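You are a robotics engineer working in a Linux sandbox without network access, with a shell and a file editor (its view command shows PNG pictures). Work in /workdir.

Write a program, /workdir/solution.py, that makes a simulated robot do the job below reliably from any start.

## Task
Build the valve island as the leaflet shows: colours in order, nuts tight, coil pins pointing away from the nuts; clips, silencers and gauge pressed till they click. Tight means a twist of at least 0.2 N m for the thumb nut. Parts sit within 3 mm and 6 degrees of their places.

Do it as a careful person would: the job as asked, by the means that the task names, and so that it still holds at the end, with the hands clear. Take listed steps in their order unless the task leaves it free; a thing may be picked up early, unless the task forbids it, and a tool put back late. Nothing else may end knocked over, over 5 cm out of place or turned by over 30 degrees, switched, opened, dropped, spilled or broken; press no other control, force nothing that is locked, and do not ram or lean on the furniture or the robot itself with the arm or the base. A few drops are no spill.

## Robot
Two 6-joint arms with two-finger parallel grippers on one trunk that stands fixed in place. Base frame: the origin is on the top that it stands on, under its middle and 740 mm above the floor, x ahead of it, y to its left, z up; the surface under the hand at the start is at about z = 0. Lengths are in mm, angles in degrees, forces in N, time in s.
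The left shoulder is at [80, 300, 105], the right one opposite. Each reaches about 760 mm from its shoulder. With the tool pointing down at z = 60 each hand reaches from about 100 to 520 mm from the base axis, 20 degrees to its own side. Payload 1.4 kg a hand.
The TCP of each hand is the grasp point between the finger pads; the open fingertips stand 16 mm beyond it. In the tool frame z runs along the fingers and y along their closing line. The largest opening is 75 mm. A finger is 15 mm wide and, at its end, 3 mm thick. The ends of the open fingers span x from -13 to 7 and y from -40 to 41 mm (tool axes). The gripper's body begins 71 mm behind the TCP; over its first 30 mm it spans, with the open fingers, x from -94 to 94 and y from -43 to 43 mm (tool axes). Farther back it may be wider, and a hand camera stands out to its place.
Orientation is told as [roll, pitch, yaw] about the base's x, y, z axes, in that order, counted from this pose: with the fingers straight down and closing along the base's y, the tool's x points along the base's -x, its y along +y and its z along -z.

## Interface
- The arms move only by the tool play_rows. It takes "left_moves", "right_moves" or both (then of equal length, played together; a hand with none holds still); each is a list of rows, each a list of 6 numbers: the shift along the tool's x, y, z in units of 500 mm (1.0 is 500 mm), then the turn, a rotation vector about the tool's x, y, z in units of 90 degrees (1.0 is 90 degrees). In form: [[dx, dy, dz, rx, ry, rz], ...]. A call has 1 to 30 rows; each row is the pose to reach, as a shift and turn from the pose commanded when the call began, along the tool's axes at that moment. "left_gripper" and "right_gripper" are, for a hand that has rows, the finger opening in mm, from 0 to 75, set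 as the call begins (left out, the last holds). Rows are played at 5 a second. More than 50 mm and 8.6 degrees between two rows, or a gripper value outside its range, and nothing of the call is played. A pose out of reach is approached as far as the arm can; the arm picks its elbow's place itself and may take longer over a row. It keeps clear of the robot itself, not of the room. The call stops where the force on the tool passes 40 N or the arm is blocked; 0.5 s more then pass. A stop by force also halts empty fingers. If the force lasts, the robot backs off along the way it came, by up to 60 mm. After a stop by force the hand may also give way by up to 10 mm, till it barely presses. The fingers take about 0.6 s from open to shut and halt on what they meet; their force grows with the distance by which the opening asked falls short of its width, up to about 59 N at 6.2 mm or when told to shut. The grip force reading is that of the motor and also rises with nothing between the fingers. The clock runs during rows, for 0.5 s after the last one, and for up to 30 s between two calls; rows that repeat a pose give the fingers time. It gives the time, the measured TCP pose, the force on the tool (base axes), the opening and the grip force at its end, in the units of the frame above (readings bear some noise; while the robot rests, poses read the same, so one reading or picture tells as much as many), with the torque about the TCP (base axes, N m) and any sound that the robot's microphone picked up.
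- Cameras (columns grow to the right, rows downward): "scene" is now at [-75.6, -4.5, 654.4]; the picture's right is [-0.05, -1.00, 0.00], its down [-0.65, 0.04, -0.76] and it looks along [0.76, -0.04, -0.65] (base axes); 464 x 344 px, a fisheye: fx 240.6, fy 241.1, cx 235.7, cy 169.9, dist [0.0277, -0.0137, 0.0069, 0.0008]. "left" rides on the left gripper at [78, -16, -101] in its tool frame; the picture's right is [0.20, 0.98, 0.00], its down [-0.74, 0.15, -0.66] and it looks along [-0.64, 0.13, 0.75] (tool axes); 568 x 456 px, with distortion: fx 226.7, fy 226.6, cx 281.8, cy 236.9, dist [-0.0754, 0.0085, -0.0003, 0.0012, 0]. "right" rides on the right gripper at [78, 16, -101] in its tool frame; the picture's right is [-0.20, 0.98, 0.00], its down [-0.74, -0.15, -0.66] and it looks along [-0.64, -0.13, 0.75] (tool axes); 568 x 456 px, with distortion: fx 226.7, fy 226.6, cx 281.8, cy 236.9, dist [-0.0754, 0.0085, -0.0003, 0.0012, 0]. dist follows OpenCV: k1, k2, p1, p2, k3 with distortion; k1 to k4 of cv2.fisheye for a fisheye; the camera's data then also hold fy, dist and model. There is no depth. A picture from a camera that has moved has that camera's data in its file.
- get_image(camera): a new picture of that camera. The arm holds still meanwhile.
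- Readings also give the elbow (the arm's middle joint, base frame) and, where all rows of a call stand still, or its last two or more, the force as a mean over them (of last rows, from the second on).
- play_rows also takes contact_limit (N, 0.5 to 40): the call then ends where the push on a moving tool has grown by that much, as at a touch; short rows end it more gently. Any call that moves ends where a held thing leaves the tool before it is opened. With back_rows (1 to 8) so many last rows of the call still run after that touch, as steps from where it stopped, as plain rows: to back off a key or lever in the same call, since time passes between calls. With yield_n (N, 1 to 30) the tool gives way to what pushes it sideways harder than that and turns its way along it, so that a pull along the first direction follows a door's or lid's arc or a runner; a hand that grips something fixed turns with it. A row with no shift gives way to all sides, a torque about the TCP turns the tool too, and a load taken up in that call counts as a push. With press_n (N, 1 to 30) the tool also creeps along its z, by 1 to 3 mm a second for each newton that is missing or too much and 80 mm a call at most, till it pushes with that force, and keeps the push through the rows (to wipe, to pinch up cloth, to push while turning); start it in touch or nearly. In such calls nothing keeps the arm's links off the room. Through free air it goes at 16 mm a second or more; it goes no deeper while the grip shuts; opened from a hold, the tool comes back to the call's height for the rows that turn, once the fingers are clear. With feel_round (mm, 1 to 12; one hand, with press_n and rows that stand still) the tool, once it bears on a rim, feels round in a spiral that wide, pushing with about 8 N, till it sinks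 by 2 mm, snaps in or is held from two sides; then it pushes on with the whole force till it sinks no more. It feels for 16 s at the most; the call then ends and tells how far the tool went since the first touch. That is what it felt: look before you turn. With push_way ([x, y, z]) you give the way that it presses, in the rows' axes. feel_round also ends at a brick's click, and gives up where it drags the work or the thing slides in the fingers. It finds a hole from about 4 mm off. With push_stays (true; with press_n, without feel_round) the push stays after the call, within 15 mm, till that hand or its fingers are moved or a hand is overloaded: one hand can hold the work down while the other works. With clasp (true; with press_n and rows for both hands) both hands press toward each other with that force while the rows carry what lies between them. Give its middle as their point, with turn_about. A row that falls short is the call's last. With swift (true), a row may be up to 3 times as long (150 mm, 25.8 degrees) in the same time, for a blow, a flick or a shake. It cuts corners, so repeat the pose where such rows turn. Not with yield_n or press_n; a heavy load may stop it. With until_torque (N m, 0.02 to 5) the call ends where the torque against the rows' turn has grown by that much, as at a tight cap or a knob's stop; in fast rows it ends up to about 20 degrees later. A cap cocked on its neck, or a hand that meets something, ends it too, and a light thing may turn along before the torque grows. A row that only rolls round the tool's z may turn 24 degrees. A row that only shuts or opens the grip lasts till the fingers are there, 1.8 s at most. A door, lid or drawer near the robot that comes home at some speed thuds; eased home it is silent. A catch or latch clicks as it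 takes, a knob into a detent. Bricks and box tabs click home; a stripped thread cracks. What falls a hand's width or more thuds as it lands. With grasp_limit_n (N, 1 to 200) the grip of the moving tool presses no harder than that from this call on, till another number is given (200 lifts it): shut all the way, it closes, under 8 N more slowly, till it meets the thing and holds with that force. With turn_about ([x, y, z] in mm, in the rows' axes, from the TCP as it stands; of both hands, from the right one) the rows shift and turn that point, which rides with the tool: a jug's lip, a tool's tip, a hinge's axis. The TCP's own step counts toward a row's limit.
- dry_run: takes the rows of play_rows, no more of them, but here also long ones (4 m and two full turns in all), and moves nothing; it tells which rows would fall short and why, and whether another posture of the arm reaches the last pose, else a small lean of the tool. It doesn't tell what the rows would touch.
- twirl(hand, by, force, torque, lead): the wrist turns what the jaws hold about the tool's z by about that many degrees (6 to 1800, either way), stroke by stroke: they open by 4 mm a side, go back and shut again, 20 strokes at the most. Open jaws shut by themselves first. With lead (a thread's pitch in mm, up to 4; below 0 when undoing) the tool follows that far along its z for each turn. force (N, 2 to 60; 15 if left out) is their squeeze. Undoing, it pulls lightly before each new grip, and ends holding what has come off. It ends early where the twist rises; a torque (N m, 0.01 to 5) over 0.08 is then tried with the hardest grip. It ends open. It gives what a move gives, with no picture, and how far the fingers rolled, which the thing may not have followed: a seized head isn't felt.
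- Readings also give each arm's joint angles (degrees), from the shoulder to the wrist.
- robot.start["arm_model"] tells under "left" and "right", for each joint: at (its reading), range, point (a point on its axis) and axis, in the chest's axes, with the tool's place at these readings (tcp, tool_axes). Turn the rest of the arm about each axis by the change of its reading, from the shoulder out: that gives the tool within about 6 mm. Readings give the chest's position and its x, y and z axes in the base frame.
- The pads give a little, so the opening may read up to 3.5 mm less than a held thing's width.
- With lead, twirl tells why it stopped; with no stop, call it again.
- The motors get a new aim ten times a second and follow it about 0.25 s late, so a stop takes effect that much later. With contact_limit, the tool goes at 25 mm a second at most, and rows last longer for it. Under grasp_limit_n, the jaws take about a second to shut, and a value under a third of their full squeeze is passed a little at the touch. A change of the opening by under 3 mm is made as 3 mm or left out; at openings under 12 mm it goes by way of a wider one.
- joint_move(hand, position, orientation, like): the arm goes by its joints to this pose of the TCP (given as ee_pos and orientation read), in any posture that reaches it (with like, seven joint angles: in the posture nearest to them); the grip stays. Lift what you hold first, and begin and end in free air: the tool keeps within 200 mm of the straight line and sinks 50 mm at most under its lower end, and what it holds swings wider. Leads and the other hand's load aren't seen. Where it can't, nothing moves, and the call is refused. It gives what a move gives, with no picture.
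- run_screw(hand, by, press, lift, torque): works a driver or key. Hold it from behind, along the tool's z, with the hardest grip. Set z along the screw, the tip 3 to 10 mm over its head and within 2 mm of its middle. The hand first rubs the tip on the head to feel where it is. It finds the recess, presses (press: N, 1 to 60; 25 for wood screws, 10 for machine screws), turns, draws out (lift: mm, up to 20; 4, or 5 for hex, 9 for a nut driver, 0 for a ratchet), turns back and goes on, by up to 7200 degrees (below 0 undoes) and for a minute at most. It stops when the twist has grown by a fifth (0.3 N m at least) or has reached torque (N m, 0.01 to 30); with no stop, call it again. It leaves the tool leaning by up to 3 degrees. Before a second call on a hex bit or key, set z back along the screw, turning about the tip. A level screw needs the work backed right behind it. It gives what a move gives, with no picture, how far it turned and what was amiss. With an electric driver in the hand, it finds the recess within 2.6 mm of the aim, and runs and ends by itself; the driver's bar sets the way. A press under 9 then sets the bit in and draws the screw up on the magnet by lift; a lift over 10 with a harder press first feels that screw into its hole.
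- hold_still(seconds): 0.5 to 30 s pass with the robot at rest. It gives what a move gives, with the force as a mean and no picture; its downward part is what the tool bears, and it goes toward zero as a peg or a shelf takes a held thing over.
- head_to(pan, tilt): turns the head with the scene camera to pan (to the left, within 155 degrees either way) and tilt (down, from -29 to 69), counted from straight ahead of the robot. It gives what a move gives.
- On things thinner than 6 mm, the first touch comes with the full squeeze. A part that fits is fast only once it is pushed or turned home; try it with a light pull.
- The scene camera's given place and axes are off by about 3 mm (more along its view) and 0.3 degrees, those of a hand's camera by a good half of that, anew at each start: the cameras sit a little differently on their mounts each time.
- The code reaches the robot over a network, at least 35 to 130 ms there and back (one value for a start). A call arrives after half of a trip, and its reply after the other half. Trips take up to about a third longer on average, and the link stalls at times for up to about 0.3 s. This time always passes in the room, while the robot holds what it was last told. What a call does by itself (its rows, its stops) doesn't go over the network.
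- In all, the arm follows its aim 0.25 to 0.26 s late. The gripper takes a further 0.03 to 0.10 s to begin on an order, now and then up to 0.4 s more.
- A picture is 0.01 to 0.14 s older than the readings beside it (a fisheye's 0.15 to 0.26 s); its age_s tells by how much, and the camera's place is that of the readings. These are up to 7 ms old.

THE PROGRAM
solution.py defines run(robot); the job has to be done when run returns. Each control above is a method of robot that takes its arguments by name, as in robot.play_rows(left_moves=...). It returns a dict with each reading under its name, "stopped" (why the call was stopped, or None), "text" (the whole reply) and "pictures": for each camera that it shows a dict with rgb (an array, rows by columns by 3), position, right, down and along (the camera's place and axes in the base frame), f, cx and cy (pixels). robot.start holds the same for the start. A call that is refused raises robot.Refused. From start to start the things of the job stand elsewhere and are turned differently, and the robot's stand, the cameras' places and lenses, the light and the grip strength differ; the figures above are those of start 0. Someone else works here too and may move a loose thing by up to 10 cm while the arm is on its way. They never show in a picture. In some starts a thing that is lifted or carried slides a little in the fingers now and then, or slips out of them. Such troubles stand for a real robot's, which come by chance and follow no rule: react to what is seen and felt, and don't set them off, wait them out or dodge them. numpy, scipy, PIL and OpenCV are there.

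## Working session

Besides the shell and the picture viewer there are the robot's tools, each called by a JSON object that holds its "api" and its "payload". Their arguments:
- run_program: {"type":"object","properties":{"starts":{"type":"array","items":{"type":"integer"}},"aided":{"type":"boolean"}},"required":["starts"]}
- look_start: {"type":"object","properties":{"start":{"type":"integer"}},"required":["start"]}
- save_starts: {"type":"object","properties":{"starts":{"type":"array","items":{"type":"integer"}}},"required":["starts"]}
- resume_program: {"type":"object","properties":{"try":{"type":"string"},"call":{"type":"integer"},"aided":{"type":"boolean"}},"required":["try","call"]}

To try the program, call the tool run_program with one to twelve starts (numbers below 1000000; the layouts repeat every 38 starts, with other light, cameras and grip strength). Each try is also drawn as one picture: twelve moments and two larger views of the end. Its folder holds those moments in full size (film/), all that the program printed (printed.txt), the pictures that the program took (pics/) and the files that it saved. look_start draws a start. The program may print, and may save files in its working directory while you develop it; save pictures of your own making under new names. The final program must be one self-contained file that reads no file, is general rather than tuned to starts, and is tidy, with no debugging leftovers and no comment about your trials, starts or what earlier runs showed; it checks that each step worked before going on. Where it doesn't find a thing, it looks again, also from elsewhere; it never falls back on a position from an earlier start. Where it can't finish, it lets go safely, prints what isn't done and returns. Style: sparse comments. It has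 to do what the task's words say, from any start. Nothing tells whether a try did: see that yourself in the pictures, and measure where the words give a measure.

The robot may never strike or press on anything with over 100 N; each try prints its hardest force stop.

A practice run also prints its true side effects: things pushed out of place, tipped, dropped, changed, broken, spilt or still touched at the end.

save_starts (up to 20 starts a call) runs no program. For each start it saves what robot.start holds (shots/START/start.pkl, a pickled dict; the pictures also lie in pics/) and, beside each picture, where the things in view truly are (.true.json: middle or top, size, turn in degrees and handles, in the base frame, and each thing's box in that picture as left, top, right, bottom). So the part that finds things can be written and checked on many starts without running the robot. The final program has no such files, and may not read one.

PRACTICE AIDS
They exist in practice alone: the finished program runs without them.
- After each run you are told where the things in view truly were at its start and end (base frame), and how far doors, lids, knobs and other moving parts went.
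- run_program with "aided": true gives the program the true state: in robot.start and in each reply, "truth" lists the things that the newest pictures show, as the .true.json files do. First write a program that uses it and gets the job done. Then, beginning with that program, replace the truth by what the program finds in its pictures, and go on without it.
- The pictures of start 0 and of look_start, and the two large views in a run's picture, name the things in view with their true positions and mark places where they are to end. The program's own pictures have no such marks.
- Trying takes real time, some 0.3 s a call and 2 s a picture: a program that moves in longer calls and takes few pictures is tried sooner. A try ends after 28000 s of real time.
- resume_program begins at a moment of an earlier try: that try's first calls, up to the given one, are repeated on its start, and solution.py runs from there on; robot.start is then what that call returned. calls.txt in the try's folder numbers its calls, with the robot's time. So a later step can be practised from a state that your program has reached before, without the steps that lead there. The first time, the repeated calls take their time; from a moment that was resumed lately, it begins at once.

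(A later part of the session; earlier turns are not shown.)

```bash
cd /workdir && cat src/j_world.py src/k_plan.py
```

```text
# ---------------------------------------------------------------- the workplace

FIT_NOISE = (0.15, 0.15, 0.15, 0.05, 0.05, 0.05)


class World:
    """What is known of the workplace, and the looking that keeps it so."""

    def __init__(self, robot):
        self.robot, self.errors, self.setbacks = robot, Errors(), (Trouble, robot.Refused, ValueError, cv2.error)
        self.arms = [Arm(robot, name, self.errors) for name in ('left', 'right')]
        self.arms[0].other, self.arms[1].other = self.arms[::-1]
        self.loose, self.island, self.furniture, self.origin, self.mat = [], MANIFOLD, [], None, None
        self.unseen, self.dropped, self.inspected = np.ones(len(SPOTS)), None, []

    def place(self, x):
        return self.origin @ shift(*x[PLACE[:2]]) @ rz(x[PLACE[2]])

    @property
    def manifold(self):
        return self.place(self.errors.x)

    @property
    def to_fill(self):
        return [seat for seat in SEATS if len(seat.island.solids) >= len(self.island.solids)]

    @property
    def doubtful(self):
        return [part for part in self.loose if part.quality < 0.5]

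    def bodies(self):
        feet = [(LEAFLET_FOOT, pose @ inv(LEAFLET_LEAN)) for shape, pose in self.furniture if shape is LEAFLET]
        return [(self.island, self.manifold), (STAND, np.eye(4)), *self.furniture, *feet]

    def solids(self, without=(), island=None):
        (_, far), (right, left) = self.mat
        bounds = [slab((far, far + 200), (-1500, 1500), (0, 900)), slab((-500, far), (right - 200, right), (0, 900)),
                  slab((150, far), (left, left + 700), (0, 110)), post((0, 0, 0), (-25, 0, 330), 54)]
        bodies = [(island or self.island, self.manifold), *self.bodies()[1:]]
        bodies += [part.body for part in self.loose if part not in without]
        return bounds + [solid for body in bodies for solid in hull(*body)]

    def room_for(self, arm, island=None):
        return Room(self.solids(island=island) + arm_solids(arm.other.frames(arm.other.q)))

    def screens(self, view):
        """The known bodies that may hide things in a view."""
        bodies = self.bodies()
        for arm in self.arms:
            if arm is view.arm:
                bodies += [(finger_screen(round(arm.width)), arm.tcp)] + arm.load()
            else:
                bodies += arm_screens(arm.side, arm.frames(arm.q), arm.width)
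        return bodies

    def scene(self, pan=None, tilt=None):
        reply = self.robot.start
        if pan is not None:
            self.robot.head_to(pan=pan, tilt=tilt)
            self.robot.hold_still(seconds=0.5)
            reply = self.robot.get_image(camera='scene')
        view = View(reply['pictures']['scene'])
        given = view.pose
        view.camera, view.states, view.arm = lambda x: nudge(given, x[SCENE]), SCENE, None
        view.pose = view.camera(self.errors.x)
        return view

    def sight(self, view, shape, pose_of, states, others=(), least=0.55, wide=True, silhouette=False):
        """Learns from where a view shows a body whose pose follows from the state. Tells if it was seen."""
        errors = self.errors
        guess = pose_of(errors.x)
        H, before = errors.expect(lambda x: inv(view.camera(x)) @ pose_of(x), states, FIT_NOISE)
        A = np.array([view.pixels(apply(nudge(guess, 0.01 * e), shape.middle)) for e in np.r_[np.eye(6), [[0] * 6]]])
        A = (A[:6] - A[6]).T * 100
        weights = np.linalg.inv(A @ before @ A.T + np.eye(2))
        offsets = [d for d in 8.0 * (np.argwhere(np.ones((15, 15))) - 7) if d @ weights @ d <= 3 * 3 * wide]
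        starts = [nudge(guess, before @ A.T @ weights @ d) for d in offsets]
        if len(starts) > 3:
            rough = sorted((Fit(view, shape, guess, before, others, (6, 4), s) for s in starts), key=lambda f: -f.score)
            starts = [fit.pose for fit in rough[:3]]
        fit = max((Fit(view, shape, guess, before, others, start=s, silhouette=silhouette) for s in starts),
                  key=lambda f: f.score)
        if fit.score < least or fit.count < 40:
            return False
        errors.learn(H, before, gap(guess, fit.pose), np.linalg.inv(fit.info) if len(offsets) == 1 else before)
        view.pose = view.camera(errors.x)
        return len(offsets) == 1 or self.sight(view, shape, pose_of, states, others, least, False, silhouette)

    def sight_island(self, view):
        others = self.screens(view)[1:] + [part.body for part in self.loose]
        return self.sight(view, self.island, self.place, np.r_[view.states, PLACE], others)

    def unsettle(self, shifted, turned):
        """The manifold stands loose and may have been pushed."""
        self.errors.P[PLACE, PLACE] += np.square([shifted, shifted, turned])

    def follow_island(self, view):
        if not self.sight_island(view):
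            self.unsettle(8, 3)
            if not self.sight_island(view):
                raise Trouble('the manifold is not where it was')

    def sight_fingers(self, view):
        arm = view.arm
        return self.sight(view, fingers(round(arm.width, 1)), arm.tool, arm.first + MOUNT, least=0.45, wide=False,
                          silhouette=True)

    def sight_held(self, view):
        """Measures how the part lies in the fingers."""
        arm = view.arm
        others = [(finger_screen(round(arm.width)), arm.tcp), (self.island, self.manifold)]
        spread = spread_about(inv(arm.in_hand) @ shift(0, 0, 8), (3, 0.2, 3, 0.5, 4, 0.7))
        guess = arm.tcp @ arm.in_hand
        fit = Fit(view, arm.part.kind.shape, guess, spread, others)
        for enough, leans in ((0.62, (-16, 0, 16)), (0.5, (-48, -32, 32, 48))):
            if fit.score < enough:
                starts = [arm.tcp @ shift(x, 0, 8 + z) @ ry(a) @ shift(0, 0, -8) @ arm.in_hand
                          for x, z, a in itertools.product((-6, 0, 6), (0, 6), leans)]
                fit = max([fit] + [Fit(view, arm.part.kind.shape, s, spread, others) for s in starts],
                          key=lambda f: f.score)
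        if fit.score > 0.4:
            arm.in_hand = inv(arm.tcp) @ fit.pose
        return fit.score > 0.4

    def refit(self, view, part, along=4.0):
        """Measures anew a part that lies about where it was seen."""
        others = self.screens(view) + [p.body for p in self.loose if p is not part]
        return Fit(view, part.kind.shape, part.pose, lying_spread(part.kind, part.pose, along, 1.5, 0.3, 6), others)

    def refurnish(self, view):
        """Measures the leaflet and the rail anew where a hand's picture shows enough of them."""
        for k, (shape, pose) in enumerate(self.furniture * (not view.fisheye)):
            others = [body for body in self.screens(view) if body[0] not in (shape, LEAFLET_FOOT)]
            spread = spread_about(inv(pose) @ shift(pose[:3, 3]), (8, 8, 0.5, 0.1, 0.2, 1))
            fit = Fit(view, shape, pose, spread, others)
            if fit.count > 40 and fit.score < 0.8:
                starts = [shift(x, y) @ pose for x, y in itertools.product((-14, 0, 14), repeat=2) if x or y]
                fit = max([fit] + [Fit(view, shape, start, spread, others, (5, 3, 2)) for start in starts],
                          key=lambda f: f.score * min(f.count, fit.count))
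            if fit.score > 0.65 and fit.count > 40:
                self.furniture[k] = shape, fit.pose

    def by_island(self, point):
        return (np.abs(apply(inv(self.manifold), point)[:2]) < (150, 250)).all()

    def take_stock(self, view, near=None, within=np.inf, any_way=False):
        """Brings the list of loose parts up to date with a view."""
        self.refurnish(view)
        on_top = self.dropped is not None and near is not None and self.by_island(near) and self.sight_island(view)
        finder = Finder(view, self.screens(view), self.mat, 2000 if view.fisheye else 460)
        taken = Room([solid for body in self.bodies()[1:] for solid in hull(*body)])
        kinds = [kind for kind in KINDS if any(seat.kind is kind for seat in self.to_fill)]
        self.loose = [part for part in self.loose if part.kind in kinds]
        found = [part for part in finder.parts(kinds, near, within, any_way)
                 if part.quality > 0.7 or taken.distances(part.centre[None] * (1, 1, 0)).min() > 4]
        for part in found:
            part.trust = part.quality * (1.0 if part.distance < 340 else 0.6) * min(finder.sees(part) + 0.4, 1)
        fallen = on_top and finder.fallen(self.dropped, near, [part.body for part in found if part.quality > 0.7])
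        if fallen:
            found = [part for part in found if not nearest(finder.cover(fallen), view.pixels(part.centre))] + [fallen]
        for old in list(self.loose):
            rivals = [part for part in found if norm(part.centre - old.centre) < 24]
            asked = near is None or norm(old.centre[:2] - near[:2]) < within
            if any(old.trust > 1.3 * part.trust for part in rivals):
                found = [part for part in found if part not in rivals]
            elif rivals or (asked and finder.sees(old) > (0.9 if view.fisheye else 0.6)):
                self.loose.remove(old)
        self.loose += found
        pixels = view.pixels(SPOTS)
        shown = view.inside(pixels) & (nearest(finder.clear, pixels) > 0)
        if near is not None:
            shown &= norm(SPOTS[:, :2] - near[:2], axis=1) < within
        self.unseen[shown] *= 0.4 if view.fisheye else 0.05
        return found


# ---------------------------------------------------------------- choosing grips

LIFT, HAND_OVER = 36.0, 9.0
DIRECT, DETOUR, ASIDE, ROUGH = range(4)
LOW_POINTS = np.array([(6.3, 0, TIP, 1), (-6.6, 0, TIP, 1), (-48, 0, -34, 1), (-92, 0, -64, 1), (84, 0, -108, 1)])
LOW_MARGINS = np.array([1.5, 1.5, 5, 9, 32])
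TILTS = np.array([0, -5, 5, -10, 10, -15, 15, -20, 20])


class Stance:
    """A hand on a part that is at a certain pose."""

    def __init__(self, arm, part_pose, grip, width, opening, proper=True):
        self.arm, self.part_pose, self.grip, self.width, self.opening = arm, part_pose, grip, width, opening
        self.tool, self.proper = part_pose @ grip, proper


@functools.lru_cache(maxsize=None)
def grips(kind):
    """Poses of the tool on a part, the widths there, how much each is disliked, if it does for fitting, and
    the grips that differ from it only by a small lean."""
    out, own, numbers = [], Room(hull(kind.shape, np.eye(4))), {}
    for rank, (point, closing, width, depth) in enumerate(kind.holds):
        for flip, lean in itertools.product((0,) if kind.turned else (0, 180), range(-180, 180, 5)):
            G = shift(point) @ swing(EY, closing) @ ry(lean) @ rz(flip) @ DOWN @ shift(0, 0, -depth)
            if own.clearance([moved(G, balls) for balls in hand_balls(0, width + 4)]) > 0.3:
                numbers[rank, flip, lean] = len(out)
                out.append((G, width, 1.5 * rank ** 2, closing is kind.holds[0][1]))
    alike = [[numbers.get((rank, flip, wrap(lean + tilt)), k) for tilt in TILTS]
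             for (rank, flip, lean), k in numbers.items()]
    return [np.array(column) for column in (*zip(*out), alike)]


def hand_clearance(arm, q, room, width, load=(), enough=15.0):
    frames = arm.frames(q)
    groups = [moved(frames[6], balls) for balls in (*hand_balls(arm.side, round(width)), *load)]
    return room.clearance(groups + [arm_balls(frames) + [0, 0, 0, 6]], enough)


def spun(kind, pose, rough=False):
    """Poses that are alike to the hand. rough: also askew, for a part that can't be reached squarely."""
    standing = kind.turned and abs(pose[2, 2]) > 0.9
    poses = [pose @ rz(a) for a in range(0, 360, 15 if standing else 180 if kind.turned else 360)]
    if not rough:
        return poses
    point, centre = shift(kind.holds[0][0]), shift(apply(pose, kind.shape.middle))
    if standing:
        return poses + [shift(0, 0, 3.5) @ T @ point @ rx(a) @ inv(point) for a in (-14, 14) for T in poses]
    return [centre @ rz(a) @ inv(centre) @ T for a in (0, -12, 12, -24, 24, -36, 36) for T in poses]


def free_spots(world, room, part):
    """Open places on the mat: some that both hands reach, and one near the part."""
    (_, far), (right, left) = world.mat
    x, y = SPOTS[:, 0], SPOTS[:, 1]
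    spots = SPOTS[(x > 120) & (x < far - 150) & (y > right + 120) & (y < left - 80) & (world.unseen < 0.5)]
    space = np.minimum(room.distances(spots + 8 * EZ).min(0), room.distances(spots + 50 * EZ).min(0))
    space = np.minimum(space - part.kind.shape.radius, 45)
    reach = np.array([norm(spots[:, :2] - arm.foot[:2], axis=1) for arm in world.arms])
    awkward = [np.maximum(reach.max(0) - 340, 0)] * 2 + [np.abs(r - 300) / 2 for r in reach]
    out = []
    for cost in awkward:
        worth = space - 0.25 * cost - 0.02 * norm(spots - part.centre, axis=1) - 1e3 * (space < 12)
        for spot in out:
            worth -= 30 * (norm(spots - spot, axis=1) < 60)
        if len(spots) and worth.max() > -500:
            out.append(spots[worth.argmax()])
    return out


class Plan:
    """The easiest way for a part to its seat.

    way: DIRECT, DETOUR (it may be laid down on the way), ASIDE (it must be), ROUGH (and may be taken askew).
    Tables run over arm, state (0: as it lies, 1: seated, others: laid down), pose in that state, and grip.
    """

    def __init__(self, world, part, seat, way, without=(), island=None):
        self.world, self.kind, self.seat, self.way = world, part.kind, seat, way
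        self.daring = (way == ROUGH) * (1.7 + min(part.failures, 2))
        ignored = [p for p in world.doubtful if p is not part] if way == ROUGH else [part]
        stages = [world.solids([*ignored, *without], island),
                  world.solids([part, *without], seat.island), world.solids([part, *without], FINISHED)]
        parked = [arm_solids(arm.frames(arm.park)) for arm in world.arms[::-1]]
        self.rooms = [[Room(solids + other) for solids in stages] for other in parked]
        states = [(part.pose, part.rest, 0), (world.manifold @ seat.pose, 0, 0)]
        if way != DIRECT:
            states += [(shift(spot) @ rz(yaw) @ rest, k, HAND_OVER + 5 * (k > 0))
                       for spot in free_spots(world, Room(stages[2]), part) for k, rest in enumerate(part.kind.rests)
                       for yaw in part.kind.yaws(k, 30) if k == 0 or part.rest > 0 and np.abs(rest[2, :3]).max() > 0.99]
        poses, self.rests, self.tolls = (np.array(column) for column in zip(*states))
        poses = [spun(part.kind, pose, way == ROUGH and k == 0) for k, pose in enumerate(poses)]
        self.poses = np.array([row + [np.zeros((4, 4))] * (max(map(len, poses)) - len(row)) for row in poses])
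        self.lifts = np.where(np.arange(len(poses)) == 1, seat.travel + 8, LIFT)
        self.costs, self.openings = self.first_costs(min(part.bottom, 0)), {}
        self.costs[[arm not in part.seen_by for arm in world.arms], 0] += 1.0
        self.costs[:, 0] += (way == ROUGH) * np.linspace(0, 6, self.poses.shape[1])[:, None]
        self.cost, self.pick, self.place, self.next_rest = np.inf, None, None, None
        for _ in range(1200):
            cost, keys = self.cheapest()
            unchecked = [key for key in keys if key not in self.openings]
            if not unchecked and keys:
                self.cost, self.pick, self.place = cost, self.stance(keys[0]), self.stance(keys[1])
                self.next_rest = None if keys[1][1] == 1 else self.rests[keys[1][1]]
            if not unchecked:
                break
            self.check(unchecked[0])

    def first_costs(self, floor):
        G, widths, dislike, proper, _ = grips(self.kind)
        T = self.poses[:, :, None] @ G
        lean = np.degrees(np.arcsin(np.clip(T[..., 2, 0], -1, 1)))
        heights = T[..., 2, :] @ LOW_POINTS.T - (np.abs(T[..., 2, 1]) * (widths / 2 + 6))[..., None]
        heights[0] += self.daring * np.array([0, 0, 0.5, 1.5, 1]) - floor
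        ok = (T[..., 2, 2] < -0.4) & (np.abs(T[..., 2, 1]) < 0.26) & (heights > LOW_MARGINS).all(-1)
        ok[1] &= proper & (lean[1] > self.seat.leans[0] - 1) & (lean[1] < self.seat.leans[1] + 1)
        costs, state = np.full((2, *ok.shape), np.inf), np.nonzero(ok)[0]
        T, lean, opening = T[ok], lean[ok], widths[0] + (7 if self.daring else 13)
        for cost, arm in zip(costs, self.world.arms):
            q, raised = arm.solve(T), arm.solve(arm.over(T, self.lifts[state]))
            leeway = np.minimum(arm.leeway(q, opening), arm.leeway(raised, opening) + 1)
            strain = (np.abs(q[:, 4]) / 60 + np.abs(q[:, 5]) / 150 + np.maximum(q[:, 1] - 20, 0) / 25
                      + 12 / np.maximum(leeway, 1) + np.maximum(1 - leeway, 0) * 3 + np.abs(lean + 10) / 20)
            cost[ok] = np.where(leeway > 3 - self.daring * (state == 0), strain + 4 * arm.missed(T), np.inf)
        return costs + dislike / 2

    def cheapest(self):
        best, alike = self.costs.min(2), grips(self.kind)[4]
        tilted = best[:, 2:, alike] + np.abs(TILTS) / 2.5
        holding, lying, laying = [best[:, 1]], [], tilted.min(3)
        for _ in range(3 * (len(self.tolls) > 2)):
            lying.append((best[:, 2:] + holding[-1][:, None]).min((0, 2)) + self.tolls[2:])
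            laid = (laying + lying[-1][:, None]).min(1)
            holding.append(np.minimum(best[:, 1], laid))
        if self.way >= ASIDE:
            holding[-1] = laid if lying else holding[-1] + np.inf
        total, keys, state = (best[:, 0] + holding[-1]).min(), [], 0
        while np.isfinite(total) and state != 1:
            hold = holding.pop()
            arm, grip = np.unravel_index((best[:, state] + hold).argmin(), hold.shape)
            keys.append((arm, state, self.costs[arm, state, :, grip].argmin(), grip))
            if hold[arm, grip] == best[arm, 1, grip]:
                state = 1
            else:
                state = 2 + (laying[arm, :, grip] + lying.pop()).argmin()
                grip = alike[grip, tilted[arm, state - 2, grip].argmin()]
            keys.append((arm, state, self.costs[arm, state, :, grip].argmin(), grip))
        return total, keys

    def stance(self, key):
        grip, width, _, proper, _ = (column[key[3]] for column in grips(self.kind))
        return Stance(self.world.arms[key[0]], self.poses[key[1:3]], grip, width, self.openings.get(key), proper)

    def check(self, key):
        stance, best, state = self.stance(key), np.inf, min(key[1], 2)
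        self.openings[key], rough = None, self.way == ROUGH and state == 0
        qs = stance.arm.solve(np.array([stance.arm.over(stance.tool, k * self.lifts[key[1]]) for k in (0, 0.5, 1)]))
        for extra, cost in ((16, 0), (9, 1)) if state == 1 else ((22 + 12 * rough, 0), (13 + 7 * rough, 1.5), (7, 6)):
            space, least, opening = 9.0, 2 - 2.5 * rough, min(stance.width + extra, 75)
            space -= 99 * (stance.arm.leeway(qs, opening).min() < 2 - rough * self.daring)
            for q in qs:
                if space >= least:
                    space = hand_clearance(stance.arm, q, self.rooms[key[0]][state], opening, enough=space)
            if space >= least and cost + 0.5 * (9 - space) < best:
                best, self.openings[key] = cost + 0.5 * (9 - space), opening
            if best < cost + 1.5:
                break
        self.costs[key] += best


def shoves(world, arm, part):
    """Strokes of the shut fingers that push a part into the open, the best first: tool pose, and the way it goes."""
    solids = world.solids([part, *world.doubtful]) + arm_solids(arm.other.frames(arm.other.park))
    beside, whole = Room(solids), Room(solids + hull(*part.body))
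    spots, centre = apply(part.pose, part.kind.shape.rims[::3, 0]), part.centre
    angles = np.array(list(itertools.product(range(0, 360, 10), range(-50, 51, 10), range(-36, 37, 12))))
    turns = np.array([rz(yaw) @ ry(lean) @ rx(roll) @ DOWN @ shift(0, 0, -TIP) for yaw, lean, roll in angles])
    options = []
    for way, length in itertools.product((rz(a)[:3, 0] for a in range(0, 360, 15)), (55, 30)):
        end = centre + length * way
        swept = np.concatenate([spots + share * length * way for share in (0.3, 0.6, 1)])
        if beside.distances(swept + EZ).min() < 0.5 or not (end[:2] > world.mat[:, 0] + 30).all():
            continue
        worth = min(beside.distances(end[None]).min(), 60) - 0.4 * abs(norm((end - arm.foot)[:2]) - 300)
        start = centre + (((spots - centre) @ way).min() - 11) * way + (part.bottom + 6 - centre[2]) * EZ
        T, stroke = shift(start) @ turns, (length + 6) * way
        done = shift(stroke) @ T
        qs = arm.solve(np.array([arm.over(T, LIFT), T, shift(stroke / 2) @ T, done, arm.over(done, LIFT)]))
        leeway = arm.leeway(qs, 0).min(0) - 99 * (T[:, 2] @ LOW_POINTS.T < LOW_MARGINS).any(1)
        ease = np.minimum(leeway, 8) * 3 - np.abs(angles[:, 1:]).sum(1) / 10 - 15 * arm.missed(T)
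        options += [(worth + ease[k], qs[:, k], T[k], stroke) for k in np.argsort(-ease)[:40] if leeway[k] > 0.5]
    for _, qs, T, stroke in sorted(options, key=lambda option: -option[0]):
        if all(hand_clearance(arm, q, whole if k < 2 else beside, 0) > 1.5 for k, q in enumerate(qs)):
            yield T, stroke


# ---------------------------------------------------------------- finding a way

TUCKED = np.array([0, -10, 85, 70, 0, 0.0])
BENCH, UNKNOWN_THINGS = (slab((-300, 900), (-1200, 1200), (-50, top)) for top in (0, 70))


def joint_line(a, b):
    return np.linspace(a, b, int(np.abs((b - a) / (2, 2, 2, 3, 3, 4)).max()) + 2)


class Router:
    """Ways for one arm as it is now. Long moves stay above anything that may lie unseen on the bench."""

    def __init__(self, world, arm, opening):
        solids = world.solids() + arm_solids(arm.other.frames(arm.other.q))
        self.arm, self.opening, self.bodies, self.inspected = arm, opening, world.bodies(), world.inspected
        self.low, self.high = Room(solids + [BENCH]), Room(solids + [UNKNOWN_THINGS])
        self.load = []
        if arm.part is not None:
            spots = arm.part.kind.shape.rims[::5, 0]
            self.load = [np.c_[apply(arm.in_hand, spots), np.zeros(len(spots))]]

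    def space(self, q, room):
        return hand_clearance(self.arm, q, room, self.opening, self.load)

    def clear(self, path, room, least):
        leeway = self.arm.leeway(path, self.opening)
        if leeway.min() < min(leeway[0], 1) - 1:
            return False
        return all(self.space(q, room) >= least for k in (2, 0, 1, 3) for q in path[k::4])

    def ways_up(self, q):
        """Short paths from q to where there is room all round."""
        least, T = min(self.space(q, self.low), 9) - 2, self.arm.frames(q)[6]
        inward = unit((self.arm.foot - T[:3, 3]) * (1, 1, 0))
        paths = [q[None]] + [self.arm.line(shift(rise * EZ + pull * inward) @ T, q)
                             for pull in (0, 45, 110, -50) for rise in (30, 60, 100)]
        paths += [joint_line(q, np.r_[q[0], TUCKED[1:5], q[5]])]
        good = (p for p in paths if self.arm.leeway(p[-1]) > -1 and self.space(p[-1], self.high) >= 14
                and self.clear(p, self.low, least))
        return list(itertools.islice(good, 3)) or self.climb(q, least)

    def climb(self, q, least):
        """Feels a way out of a tight place, step by step."""
        path, steps = [q], np.random.default_rng(0).normal(size=(40, 6)) * (1.5, 1.5, 2, 3, 3, 4)
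        for _ in range(16):
            options = [p for p in path[-1] + steps
                       if self.arm.leeway(p, self.opening) > 0 and self.space(p, self.low) >= least]
            if options:
                path.append(max(options, key=lambda p: self.space(p, self.high) + 0.5 * self.space(p, self.low)))
            if self.space(path[-1], self.high) >= 14:
                return [np.array(path)]
        return []

    def route(self, start, goal):
        """Paths that lead from start to goal one after another."""
        step = gap(self.arm.frames(start)[6], self.arm.frames(goal)[6])
        if norm(step[:3]) < 150 and norm(step[3:]) < 50:
            path = self.arm.line(self.arm.frames(goal)[6], start)
            if self.clear(path, self.low, min(self.space(start, self.low), self.space(goal, self.low), 11) - 1.5):
                return [path]
        pairs = list(itertools.product(self.ways_up(start), self.ways_up(goal)))
        tucked = [np.r_[q[0], TUCKED[1:5], q[5]] for q in (start, goal)]
        between = (tucked[0] + tucked[1]) / 2
        vias = [[], [between], tucked[:1], tucked[1:], tucked, [TUCKED], [between * (1, 1, 1, 1, 1, 0)],
                [tucked[0] * (0, 1, 1, 1, 1, 1), TUCKED], [tucked[0], TUCKED, tucked[1]]]
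        for via, (up, down) in itertools.product(vias, pairs):
            stops = [up[-1], *via, down[-1]]
            paths = [joint_line(a, b) for a, b in zip(stops, stops[1:])]
            if all(self.clear(path, self.high, 12) for path in paths):
                return [up, *paths, down[::-1]]
        raise Trouble(f'no free way for the {self.arm.name} arm')

    def lookouts(self, target, like=None, distance=245):
        """Joint angles from which the hand's camera sees a point, the best first: from a new side, without glare."""
        arm = self.arm
        heading = bearing(target - arm.foot)
        like = rz(heading) @ ry(-15) @ DOWN if like is None else shift(-like[:3, 3]) @ like
        turns = np.array([like] + [rz(heading + yaw) @ ry(lean) @ DOWN
                                   for yaw in range(-140, 141, 20) for lean in range(-50, 41, 10)])
        sights = list(itertools.product((0, -25, 30, 70, 140), (0, -0.17, 0.17, -0.35, 0.35)))
        backs = [shift(-arm.mount[:3, 3] - (distance + far) * unit(np.array([-0.53, 0.07 * arm.side + aside, 0.845])))
                 for far, aside in sights]
        T = (shift(target) @ turns[:, None] @ np.array(backs)).reshape(-1, 4, 4)
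        costs = np.add.outer([norm(turn_of(inv(like) @ R)) / 20 for R in turns],
                             [abs(far) / 35 + 30 * aside ** 2 + 3 * abs(aside) for far, aside in sights]).ravel()
        q, eyes = arm.solve(T), T[:, :3] @ arm.mount[:, 3]
        sides = unit(eyes - target)
        costs += np.interp(sides[:, 2], (0.92, GLARE), (0, 4))
        for part, eye in self.inspected:
            costs += 2 * (norm(part.centre - target) < 30) * (sides @ unit(eye - target) > 0.96)
        fair = np.flatnonzero((arm.leeway(q) > 2) & (T[:, 2] @ LOW_POINTS.T > LOW_MARGINS + 82).all(1))
        for k in fair[costs[fair].argsort()][:400]:
            ways = target + 12 * np.array([EX, -EX, EY, -EY]) - eyes[k]
            plain = (cast(self.bodies, eyes[k], unit(ways))[0] > norm(ways, axis=1) - 50).all()
            if plain and self.space(q[k], self.high) >= 14:
                yield q[k]
```

```bash
cd /workdir && cat src/l_handle.py src/n_job.py
```

```text
# ---------------------------------------------------------------- looking round, picking up, laying down

HEAD_POSES = ((28, 60), (-28, 60))
LESSONS = ((40, 0, -20), (-60, 55, -35), (-20, -55, -5), (80, -20, -45), (0, 25, -10), (0, 0, -30))
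PATIENCE, NO_WAY = 3600, 70


class Handler(World):
    def travel(self, arm, q, opening=None, settle=False, again=True):
        opening, arm.trim = arm.opening if opening is None else opening, np.zeros(6)
        router = Router(self, arm, opening if arm.part is None else arm.width)
        if arm.adrift:
            for path in router.ways_up(arm.q)[:1]:
                if len(path) > 1:
                    arm.follow(path)
            arm.jump(arm.q)
        paths = router.route(arm.q, q)
        if len(paths) > 1 and len(paths[0]) > 1 and opening != arm.opening:
            arm.follow(paths.pop(0))
        if opening != arm.opening and max(path[:, 2].max() for path in paths) > FOLDED:
            arm.grip(opening)
        arm.follow(*paths, grip=None if opening == arm.opening else opening, settle=settle)
        if again and norm(gap(arm.tcp, arm.frames(q)[6])[:3]) > (7.5 if settle else 16):
            arm.adrift = True
            self.travel(arm, q, opening, settle, False)

    def make_room(self, arm):
        if np.abs(arm.q - arm.park).max() > 8:
            self.travel(arm, arm.park)

    def look_at(self, arm, target, like=None, distance=245):
        """A picture of a point by a hand's camera; an empty hand opens for it."""
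        if arm.time > PATIENCE:
            raise Unfinished('the job takes too long')
        self.make_room(arm.other)
        opening = 75.0 if arm.part is None else None
        for q in itertools.islice(Router(self, arm, opening or arm.width).lookouts(target, like, distance), 4):
            try:
                Router(self, arm, opening or arm.width).route(arm.q, q)
            except Trouble:
                continue
            self.travel(arm, q, opening)
            return arm.picture()
        raise Trouble(f'the {arm.name} hand gets no view')

    def prepare(self):
        """Finds the fixed things, parks the arms, and lets each hand learn its errors on the manifold."""
        for pose in ((), (0, 48), (25, 48), (-25, 48)):
            view = self.scene(*pose)
            fit = find_manifold(view)
            if fit.score > 0.6:
                break
        else:
            raise Unfinished('the manifold was not found')
        self.origin = shift(*fit.pose[:2, 3]) @ rz(bearing(fit.pose[:3, 0]))
        views = [view] + [self.scene(*pose) for pose in HEAD_POSES]
        self.furnish(views)
        for view in views:
            self.sight_island(view)
            self.take_stock(view)
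        for arm in self.arms:
            arm.park = self.parking(arm, 45)
        for arm in self.arms * 2:
            with contextlib.suppress(Trouble):
                self.make_room(arm)
        views += [self.scene(*pose) for pose in HEAD_POSES]
        self.furnish(views)
        for view in views[-2:]:
            self.take_stock(view)
        for arm in self.arms:
            self.calibrate(arm)

    def furnish(self, views):
        self.mat = find_mat(views)
        self.mat[0, 0] = max(self.mat[0, 0], -40)
        leaflet = max((find_leaflet(view, self.manifold) for view in views[::2]), key=lambda fit: fit.score)
        rail = max((find_rail(view) for view in views), key=lambda fit: fit.score)
        self.furniture = [(LEAFLET, leaflet.pose)] + [(RAIL, rail.pose)] * (rail.score > 0.6)

    def parking(self, arm, outward):
        room = Room(self.solids())
        poses = [TUCKED + (arm.side * heading, 0, 0, 0, 0, 0) for heading in range(outward, -16, -15)]
        return next((q for q in poses if hand_clearance(arm, q, room, 75, enough=50) >= 45), poses[-1])

    def calibrate(self, arm):
        seen = 0
        for along, yaw, lean in LESSONS:
            target = apply(self.manifold, (0, 30 * arm.side + along, DECK))
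            try:
                view = self.look_at(arm, target, rz(bearing(target - arm.foot) / 2 + yaw) @ ry(lean) @ DOWN, 270)
            except Trouble:
                continue
            self.sight_fingers(view)
            if self.sight_island(view):
                self.take_stock(view)
                seen += 1
            if seen == 4:
                return
        if seen < 2:
            raise Unfinished(f'the {arm.name} hand does not see the manifold')

    def search(self, kind, around=None):
        """Looks with the head, then with the hands wherever least has been seen, till a part of this kind shows."""
        self.unseen = np.maximum(self.unseen, 0.3)
        for outward in (45, 0):
            for arm in self.arms:
                self.travel(arm, self.parking(arm, outward))
            for pose in HEAD_POSES:
                self.take_stock(self.scene(*pose))
            if any(part.kind is kind and part.quality > 0.4 for part in self.loose):
                return
        hidden = Room([solid for body in self.bodies() for solid in hull(*body)]).distances(SPOTS).min(0) < 15
        (near, far), (right, left) = self.mat
        open_spots = ((SPOTS[:, :2] > (near + 20, right + 50)) & (SPOTS[:, :2] < (far - 50, left))).all(1) & ~hidden
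        open_spots &= np.min([norm(SPOTS[:, :2] - arm.foot[:2], axis=1) for arm in self.arms], 0) < 680
        first = [apply(self.manifold, (0, y, DECK)) for y in (0, -110, 110) if kind is self.dropped]
        for _ in range(30):
            target = first.pop(0) if first else self.least_seen(open_spots, around)
            with contextlib.suppress(Trouble):
                arm = min(self.arms, key=lambda a: norm(target - a.foot))
                self.take_stock(self.look_at(arm, target, distance=280), target, any_way=True)
            if any(part.kind is kind and part.quality > 0.35 for part in self.loose):
                return
        raise Unfinished(f'no {kind.name} was found')

    def least_seen(self, open_spots, around):
        """The middle of the patch where a part may best have been missed."""
        weights, patches = self.unseen * open_spots, norm(SPOTS[:, None] - SPOTS[None, ::2], axis=2) < 110
        if around is not None:
            weights *= 1 + 10 * (norm(SPOTS - around, axis=1) < 160)
        patch = patches[:, (weights @ patches).argmax()]
        self.unseen[patch] *= 0.4
        return np.average(SPOTS, 0, weights * patch + 1e-9)

    def choose(self, seat, parts, ways):
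        """The part that is easiest to take for a seat, and the plan for it."""
        options = []
        for way in ways:
            for part in parts:
                plan = Plan(self, part, seat, way)
                doubt = 20 * max(0.5 - part.quality, 0) + 4 * part.failures - 3 * bool(part.seen_by)
                options.append((min(plan.cost, NO_WAY) + doubt, part, plan))
            if any(cost < (HAND_OVER + 3 if way == DIRECT else np.inf) and plan.pick for cost, _, plan in options):
                break
        return min(options, key=lambda option: option[0])[1:]

    def fetch(self, seat):
        """Gets a part into a hand, held so that it can go to its seat."""
        last_seen = None
        for _ in range(18):
            parts = [part for part in self.loose if part.kind is seat.kind]
            if not parts:
                self.search(seat.kind, last_seen)
                continue
            parts = [part for part in parts if part.on_top and part.failures < 3] or parts
            part, plan = self.choose(seat, parts, (DIRECT, DETOUR, ROUGH))
            last_seen = part.centre
            if self.take(part, plan):
                if plan.next_rest is None:
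                    return plan.place
                self.lay_down(plan.place, plan.next_rest)
        raise Trouble(f'no {seat.kind.name} could be picked up')

    def take(self, part, plan):
        """One step toward holding a part: a close look, clearing round it, or the pick. Tells if it is held."""
        arm = plan.pick.arm if plan.pick else min(self.arms, key=lambda a: norm(part.centre - a.foot))
        if arm not in part.seen_by:
            self.inspect(arm, part, plan.pick and plan.pick.tool)
        elif plan.pick:
            return self.pick(part, plan.pick, plan.way == ROUGH)
        else:
            part.failures, part.seen_by = part.failures + 1, ()
            near = [p for p in self.loose if p is not part and norm(p.centre - part.centre) < 170]
            other = next((p for p in near if Plan(self, part, plan.seat, ROUGH, [p]).pick), None)
            if other and part.failures < 4:
                self.set_aside(other)
            elif part.quality > 0.5 and part.failures > 2:
                self.shove(arm, part)
        return False

    def shove(self, arm, part):
        """Pushes a part that can't be gripped where it lies a little way with the shut fingers."""
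        self.make_room(arm.other)
        for T, stroke in itertools.islice(shoves(self, arm, part), 1):
            arm.misses.append(T)
            self.travel(arm, arm.solve(arm.over(T, LIFT)), 0.0, settle=True)
            T = shift((self.refit(arm.picture(), part).pose - part.pose)[:3, 3] * (1, 1, 0)) @ T
            arm.follow(arm.line(T), speed=0.25, settle=True)
            arm.follow(arm.line(shift(stroke) @ T), speed=0.1)
            part.pose = shift(0.85 * stroke) @ part.pose
            self.rise(arm, LIFT)

    def set_aside(self, part):
        """Moves a part to where it is easily reached."""
        seat, spot = next(seat for seat in SEATS[::-1] if seat.kind is part.kind), part.centre
        for _ in range(6):
            parts = [p for p in self.loose if p.kind is part.kind and norm(p.centre - spot) < 30]
            if not parts:
                return
            part, plan = self.choose(seat, parts, (ASIDE, ROUGH))
            if plan.pick is None:
                return
            if self.take(part, plan):
                return self.lay_down(plan.place, plan.next_rest)

    def clear_ahead(self, seat):
        """Brings out the parts that the island would shut in once this seat is filled."""
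        later = SEATS[SEATS.index(seat) + 1:]
        for part in list(self.loose):
            last = next((s for s in later[::-1] if s.kind is part.kind), None)
            if last and part in self.loose and part.quality > 0.4 and norm(part.centre - self.manifold[:3, 3]) < 330:
                gone = [p for p in self.loose if KINDS.index(p.kind) < KINDS.index(part.kind)]
                if Plan(self, part, last, DETOUR, gone, last.island).pick is None:
                    easy_now = Plan(self, part, last, DETOUR, gone).pick
                    if easy_now or not Plan(self, part, last, ROUGH, gone, last.island).pick:
                        self.set_aside(part)

    def inspect(self, arm, part, like):
        """Looks at a part and what lies round it from close by."""
        centre = part.centre
        part.trust = 0.0
        view = self.look_at(arm, centre, like)
        found = self.take_stock(view, centre, 140)
        there = [p for p in found if p.kind is part.kind and norm(p.centre - centre) < 30]
        if not any(p.quality > 0.83 for p in there):
            for doubtful in there:
                doubtful.trust = 0.0
            found += self.take_stock(view, centre, 25 if there else 140, any_way=True)
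        self.inspected.append((part, view.pose[:3, 3]))
        for new in self.loose:
            before = [old for old, _ in self.inspected if norm(new.centre - old.centre) < 24]
            new.failures = max(old.failures for old in [new, *before])
            seen_by = {arm, *part.seen_by} if part in before else {arm}
            new.seen_by = seen_by if new in found and norm(new.centre - centre) < 60 else ()
        if part in self.loose:
            self.loose.remove(part)

    def grasp(self, part, stance, rough=False):
        """Shuts the fingers on a part after a last look at it. Tells if they hold it."""
        arm = stance.arm
        self.travel(arm, arm.solve(arm.over(stance.tool, LIFT)), stance.opening, settle=True)
        fit = self.refit(arm.picture(), part)
        part.seen_by = ()
        if fit.score < max(0.66 - 0.1 * part.failures, 0.4) or norm(fit.pose[:3, 3] - part.pose[:3, 3]) > 10:
            part.failures += 0.5
            return False
        T = fit.pose @ inv(part.pose) @ stance.tool
        part.pose, part.failures = fit.pose, part.failures + 1
        above = arm.line(arm.over(T, LIFT - 8))
        with contextlib.suppress(Shortfall):
            arm.follow(above, arm.line(shift(0, 0, 1) @ T, above[-1]), speed=0.35, settle=True)
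            arm.settle(T, 1.8, 3)
        off = gap(arm.tcp, T)
        if norm(off[:3]) < 7:
            arm.grip(0, 200 if stance.proper else 22)
        loose = rough or not stance.proper
        widest = min(stance.width + 2.5 + 20 * loose, stance.opening - 2)
        if not max(stance.width - 4.5 - 12 * loose, 4) < arm.width < widest:
            self.let_go(arm, stance.opening)
            return False
        arm.part, arm.in_hand = part, nudge(np.eye(4), off * (1, 0, 1, 0, 1, 0)) @ inv(stance.grip)
        arm.held_width = arm.width
        return True

    def pick(self, part, stance, rough):
        stance.arm.misses.append(stance.tool)
        if not self.grasp(part, stance, rough):
            return False
        stance.arm.misses.pop()
        self.loose.remove(part)
        self.inspected.clear()
        self.rise(stance.arm, LIFT)
        return True

    def rise(self, arm, height):
        """Goes straight up, or at the end of the reach up and a little inward."""
        arm.trim, inward = np.zeros(6), unit((arm.foot - arm.tcp[:3, 3]) * (1, 1, 0))
        for pull in (0, 0.3, 1):
            path = arm.line(shift(height * pull * inward) @ arm.over(arm.tcp, height))
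            leeway = arm.leeway(path, arm.width)
            path = path[np.minimum.accumulate(leeway) > min(leeway[0] - 1, -2)]
            if len(path) > 0.5 * len(leeway) + 0.5:
                return arm.follow(path, speed=0.4)

    def let_go(self, arm, opening, lift=LIFT):
        arm.part = None
        arm.grip(opening)
        self.rise(arm, lift)

    def lay_down(self, stance, rest):
        arm, part = stance.arm, stance.arm.part
        self.travel(arm, arm.solve(shift(0, 0, LIFT) @ stance.tool), settle=True)
        self.sight_held(arm.picture())
        T = stance.part_pose @ inv(arm.in_hand)
        if not arm.holds:
            raise Trouble(f'the {part.kind.name} slipped out')
        if not (arm.leeway(arm.solve(T)) > 0 and (LOW_POINTS @ T[2] > LOW_MARGINS - 2.5).all()):
            T = stance.tool
            T[2, 3] -= min(apply(T @ arm.in_hand, part.kind.shape.rims[:, 0])[:, 2].min(), (LOW_POINTS @ T[2]).min())
        arm.follow(arm.line(shift(0, 0, 4) @ T), speed=0.35, settle=True)
        q = arm.solve(T)
        arm.play(arm.shaken(q + arm.give(q, -2 * EZ), (1.0, 0.75)))
        self.loose.append(Part(part.kind, rest, stance.part_pose))
        self.let_go(arm, stance.opening)

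    def put_away(self, arm):
        """Lays down a part however it lies in the fingers."""
        part, room, options = arm.part, self.room_for(arm, FINISHED), []
        part.pose, opening = arm.tcp @ arm.in_hand, min(arm.width + 22, 75)
        axes = slice(2, 3) if part.kind.turned else slice(0, 3)
        spots = free_spots(self, room, part)
        for lean, yaw, spot in itertools.product(range(-50, 41, 5), range(-120, 121, 40), spots):
            T = shift(spot) @ rz(bearing(spot - arm.foot) + yaw) @ ry(lean) @ DOWN
            pose = T @ arm.in_hand
            tilts = [norm(pose[2, axes] - rest[2, axes]) + 0.03 * k for k, rest in enumerate(part.kind.rests)]
            if part.kind.turned and abs(pose[2, 2]) > 0.7:
                tilts = np.add(tilts, norm(pose[2, :2]))
            up = -apply(pose, part.kind.shape.rims[::3, 0])[:, 2].min()
            extra = max((LOW_MARGINS - LOW_POINTS @ T[2]).max() - up, 0)
            cost = 30 * min(tilts) + extra + abs(lean + 10) / 20 + abs(yaw) / 80 + norm(spot - arm.foot) / 150
            options.append((cost, int(np.argmin(tilts)), shift(0, 0, up + extra) @ T))
        for _, rest, T in sorted(options, key=lambda option: option[0]):
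            qs = arm.solve(np.array([T, shift(0, 0, LIFT) @ T]))
            if arm.leeway(qs).min() > 3 and all(hand_clearance(arm, q, room, opening) > 5 for q in qs):
                return self.lay_down(Stance(arm, T @ arm.in_hand, inv(arm.in_hand), arm.width, opening), rest)
        raise Trouble(f'no place is free for the {part.kind.name}')


# ---------------------------------------------------------------- the job


class Builder(Handler):
    def find_on(self, seat, view):
        """Where a view shows a part of the right kind on a seat or on its way down to it, or None."""
        self.follow_island(view)
        home, others, best = self.manifold @ seat.pose, self.screens(view), None
        for yaw, height in itertools.product((0,) if seat.kind.turned else (0, -14, 14), np.arange(0, seat.travel, 5)):
            guess = home @ shift(seat.mouth) @ rz(yaw) @ shift(np.subtract((0, 0, height), seat.mouth))
            fit = Fit(view, seat.kind.shape, guess, (1, 1, 3, 1.5, 1.5, 4), others)
            best = fit if best is None or fit.score > best.score + 0.03 else best
            if best.score > 0.75:
                break
        off = gap(home, best.pose)
        return best.pose if best.score > 0.5 and norm(off[:2]) < 3 + 0.5 * abs(off[5]) else None

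    def look_on(self, seat):
        """Like find_on, from a few sides."""
        target = apply(self.manifold @ seat.pose, seat.kind.shape.middle)
        arm = min(self.arms, key=lambda a: norm(target - a.foot))
        for yaw in (0, 60):
            like = rz(bearing(target - arm.foot) + yaw * (1 if arm.side < 0 else -1)) @ ry(-10) @ DOWN
            view = self.look_at(arm, target, like, 210)
            pose = self.find_on(seat, view)
            if pose is not None:
                return pose
        self.take_stock(view, target, 140, any_way=True)
        return None

    def sits(self, seat, pose):
        off = np.full(6, np.inf) if pose is None else gap(self.manifold @ seat.pose, pose)
        return norm(off[:2]) < 2.5 and abs(off[2]) < 2.7 and norm(off[3:5 if seat.kind.turned else 6]) < 4.5

    def take_again(self, seat, pose):
        """Grips from above a part that stands on its seat."""
        upright = shift(pose[:3, 3]) @ rz(bearing(pose[:3, 0]))
        part = Part(seat.kind, 0, upright)
        part.failures = 3
        plan = Plan(self, part, seat, DIRECT)
        if plan.pick:
            self.make_room(plan.pick.arm.other)
            self.travel(plan.pick.arm, plan.pick.arm.solve(shift(0, 0, LIFT) @ plan.pick.tool), plan.pick.opening)
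            self.follow_island(plan.pick.arm.picture())
        if not (plan.pick and self.grasp(part, plan.pick)):
            raise Trouble(f'the {seat.name} could not be gripped again')
        return Fitting(self, seat, plan.pick if seat.kind.turned else plan.place)

    def fit(self, seat, pose):
        """Fits a part, which may be on its seat already at this pose."""
        left = THREAD if pose is None else gap(self.manifold @ seat.pose, pose)[2] - 1
        if pose is None:
            stance = self.fetch(seat)
            stance.arm.misses.append(stance.tool)
            fitting = Fitting(self, seat, stance)
            fitting.enter()
            stance.arm.misses.pop()
            if seat.kind in PUSH_FITS and fitting.too_slanted:
                fitting.arm.follow(fitting.arm.line(fitting.goal(2)), speed=0.15, settle=True)
                fitting.release()
                pose = self.find_on(seat, fitting.arm.picture())
                if pose is None:
                    raise Trouble(f'the {seat.name} did not stay in')
        if pose is not None:
            fitting = self.take_again(seat, pose)
        try:
            if pose is not None:
                fitting.measure()
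            if seat.kind is THUMB_NUT:
                fitting.screw(left)
            elif seat.kind in PUSH_FITS:
                fitting.press()
            else:
                fitting.lower()
        finally:
            fitting.release()
        if not (self.sits(seat, self.find_on(seat, fitting.arm.picture())) or self.sits(seat, self.look_on(seat))):
            raise Trouble(f'the {seat.name} is not in its place')

    def relocate(self):
        """Finds the manifold with the head, in case it was pushed."""
        view = self.scene(bearing(self.manifold[:3, 3]), 55)
        poses = [self.manifold] + guess_poses(view, self.island, DECK, range(-30, 31, 5))
        fit = max((Fit(view, self.island, pose, [15, 15, 1, 0.1, 0.1, 5], self.screens(view)[1:], (4, 3, 2, 1.5, 1.5))
                   for pose in poses), key=lambda f: f.score)
        off = gap(self.manifold, fit.pose)
        if fit.score > 0.55 and (norm(off[:2]) > 6 or abs(off[5]) > 2.5):
            self.origin = shift(*fit.pose[:2, 3]) @ rz(bearing(fit.pose[:3, 0]))
            self.errors.x[PLACE] = self.errors.P[PLACE] = self.errors.P[:, PLACE] = 0
            self.unsettle(5, 1.5)

    def recover(self):
        """Empties the hands, parks them, and looks for what has moved or fallen."""
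        for arm in self.arms:
            if arm.part is not None:
                arm.play([arm.command(arm.q)] * 2)
            if arm.holds:
                self.rise(arm, 55)
                self.put_away(arm)
            elif arm.part is not None:
                arm.part, below = None, arm.tcp[:3, 3] * (1, 1, 0)
                self.take_stock(self.look_at(arm, below, distance=300), below, any_way=True)
        for arm in self.arms:
            self.make_room(arm)
        self.relocate()

    def mount(self, seat):
        if all(later.kind is not self.dropped for later in SEATS[SEATS.index(seat):]):
            self.dropped = None
        for attempt in range(8):
            try:
                if attempt:
                    self.dropped = next((arm.part.kind for arm in self.arms if arm.part is not None), seat.kind)
                    self.recover()
                if seat in (SEATS[0], SEATS[8]):
                    self.clear_ahead(seat)
                self.fit(seat, self.look_on(seat) if attempt else None)
                return
            except self.setbacks as trouble:
                reason = trouble
        raise Unfinished(reason)

    def withdraw(self):
        for arm in self.arms * 2:
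            try:
                if arm.holds:
                    self.put_away(arm)
                arm.part = None
                if arm.park is not None:
                    self.make_room(arm)
            except self.setbacks:
                continue


def run(robot):
    builder, left = Builder(robot), list(SEATS)
    try:
        builder.prepare()
        while left:
            builder.mount(left[0])
            left.pop(0)
            builder.island = left[0].island if left else FINISHED
    except (Unfinished, *builder.setbacks) as reason:
        print(f'Stopped: {reason}. Not done: {", ".join(seat.name for seat in left)}.')
    builder.withdraw()
```

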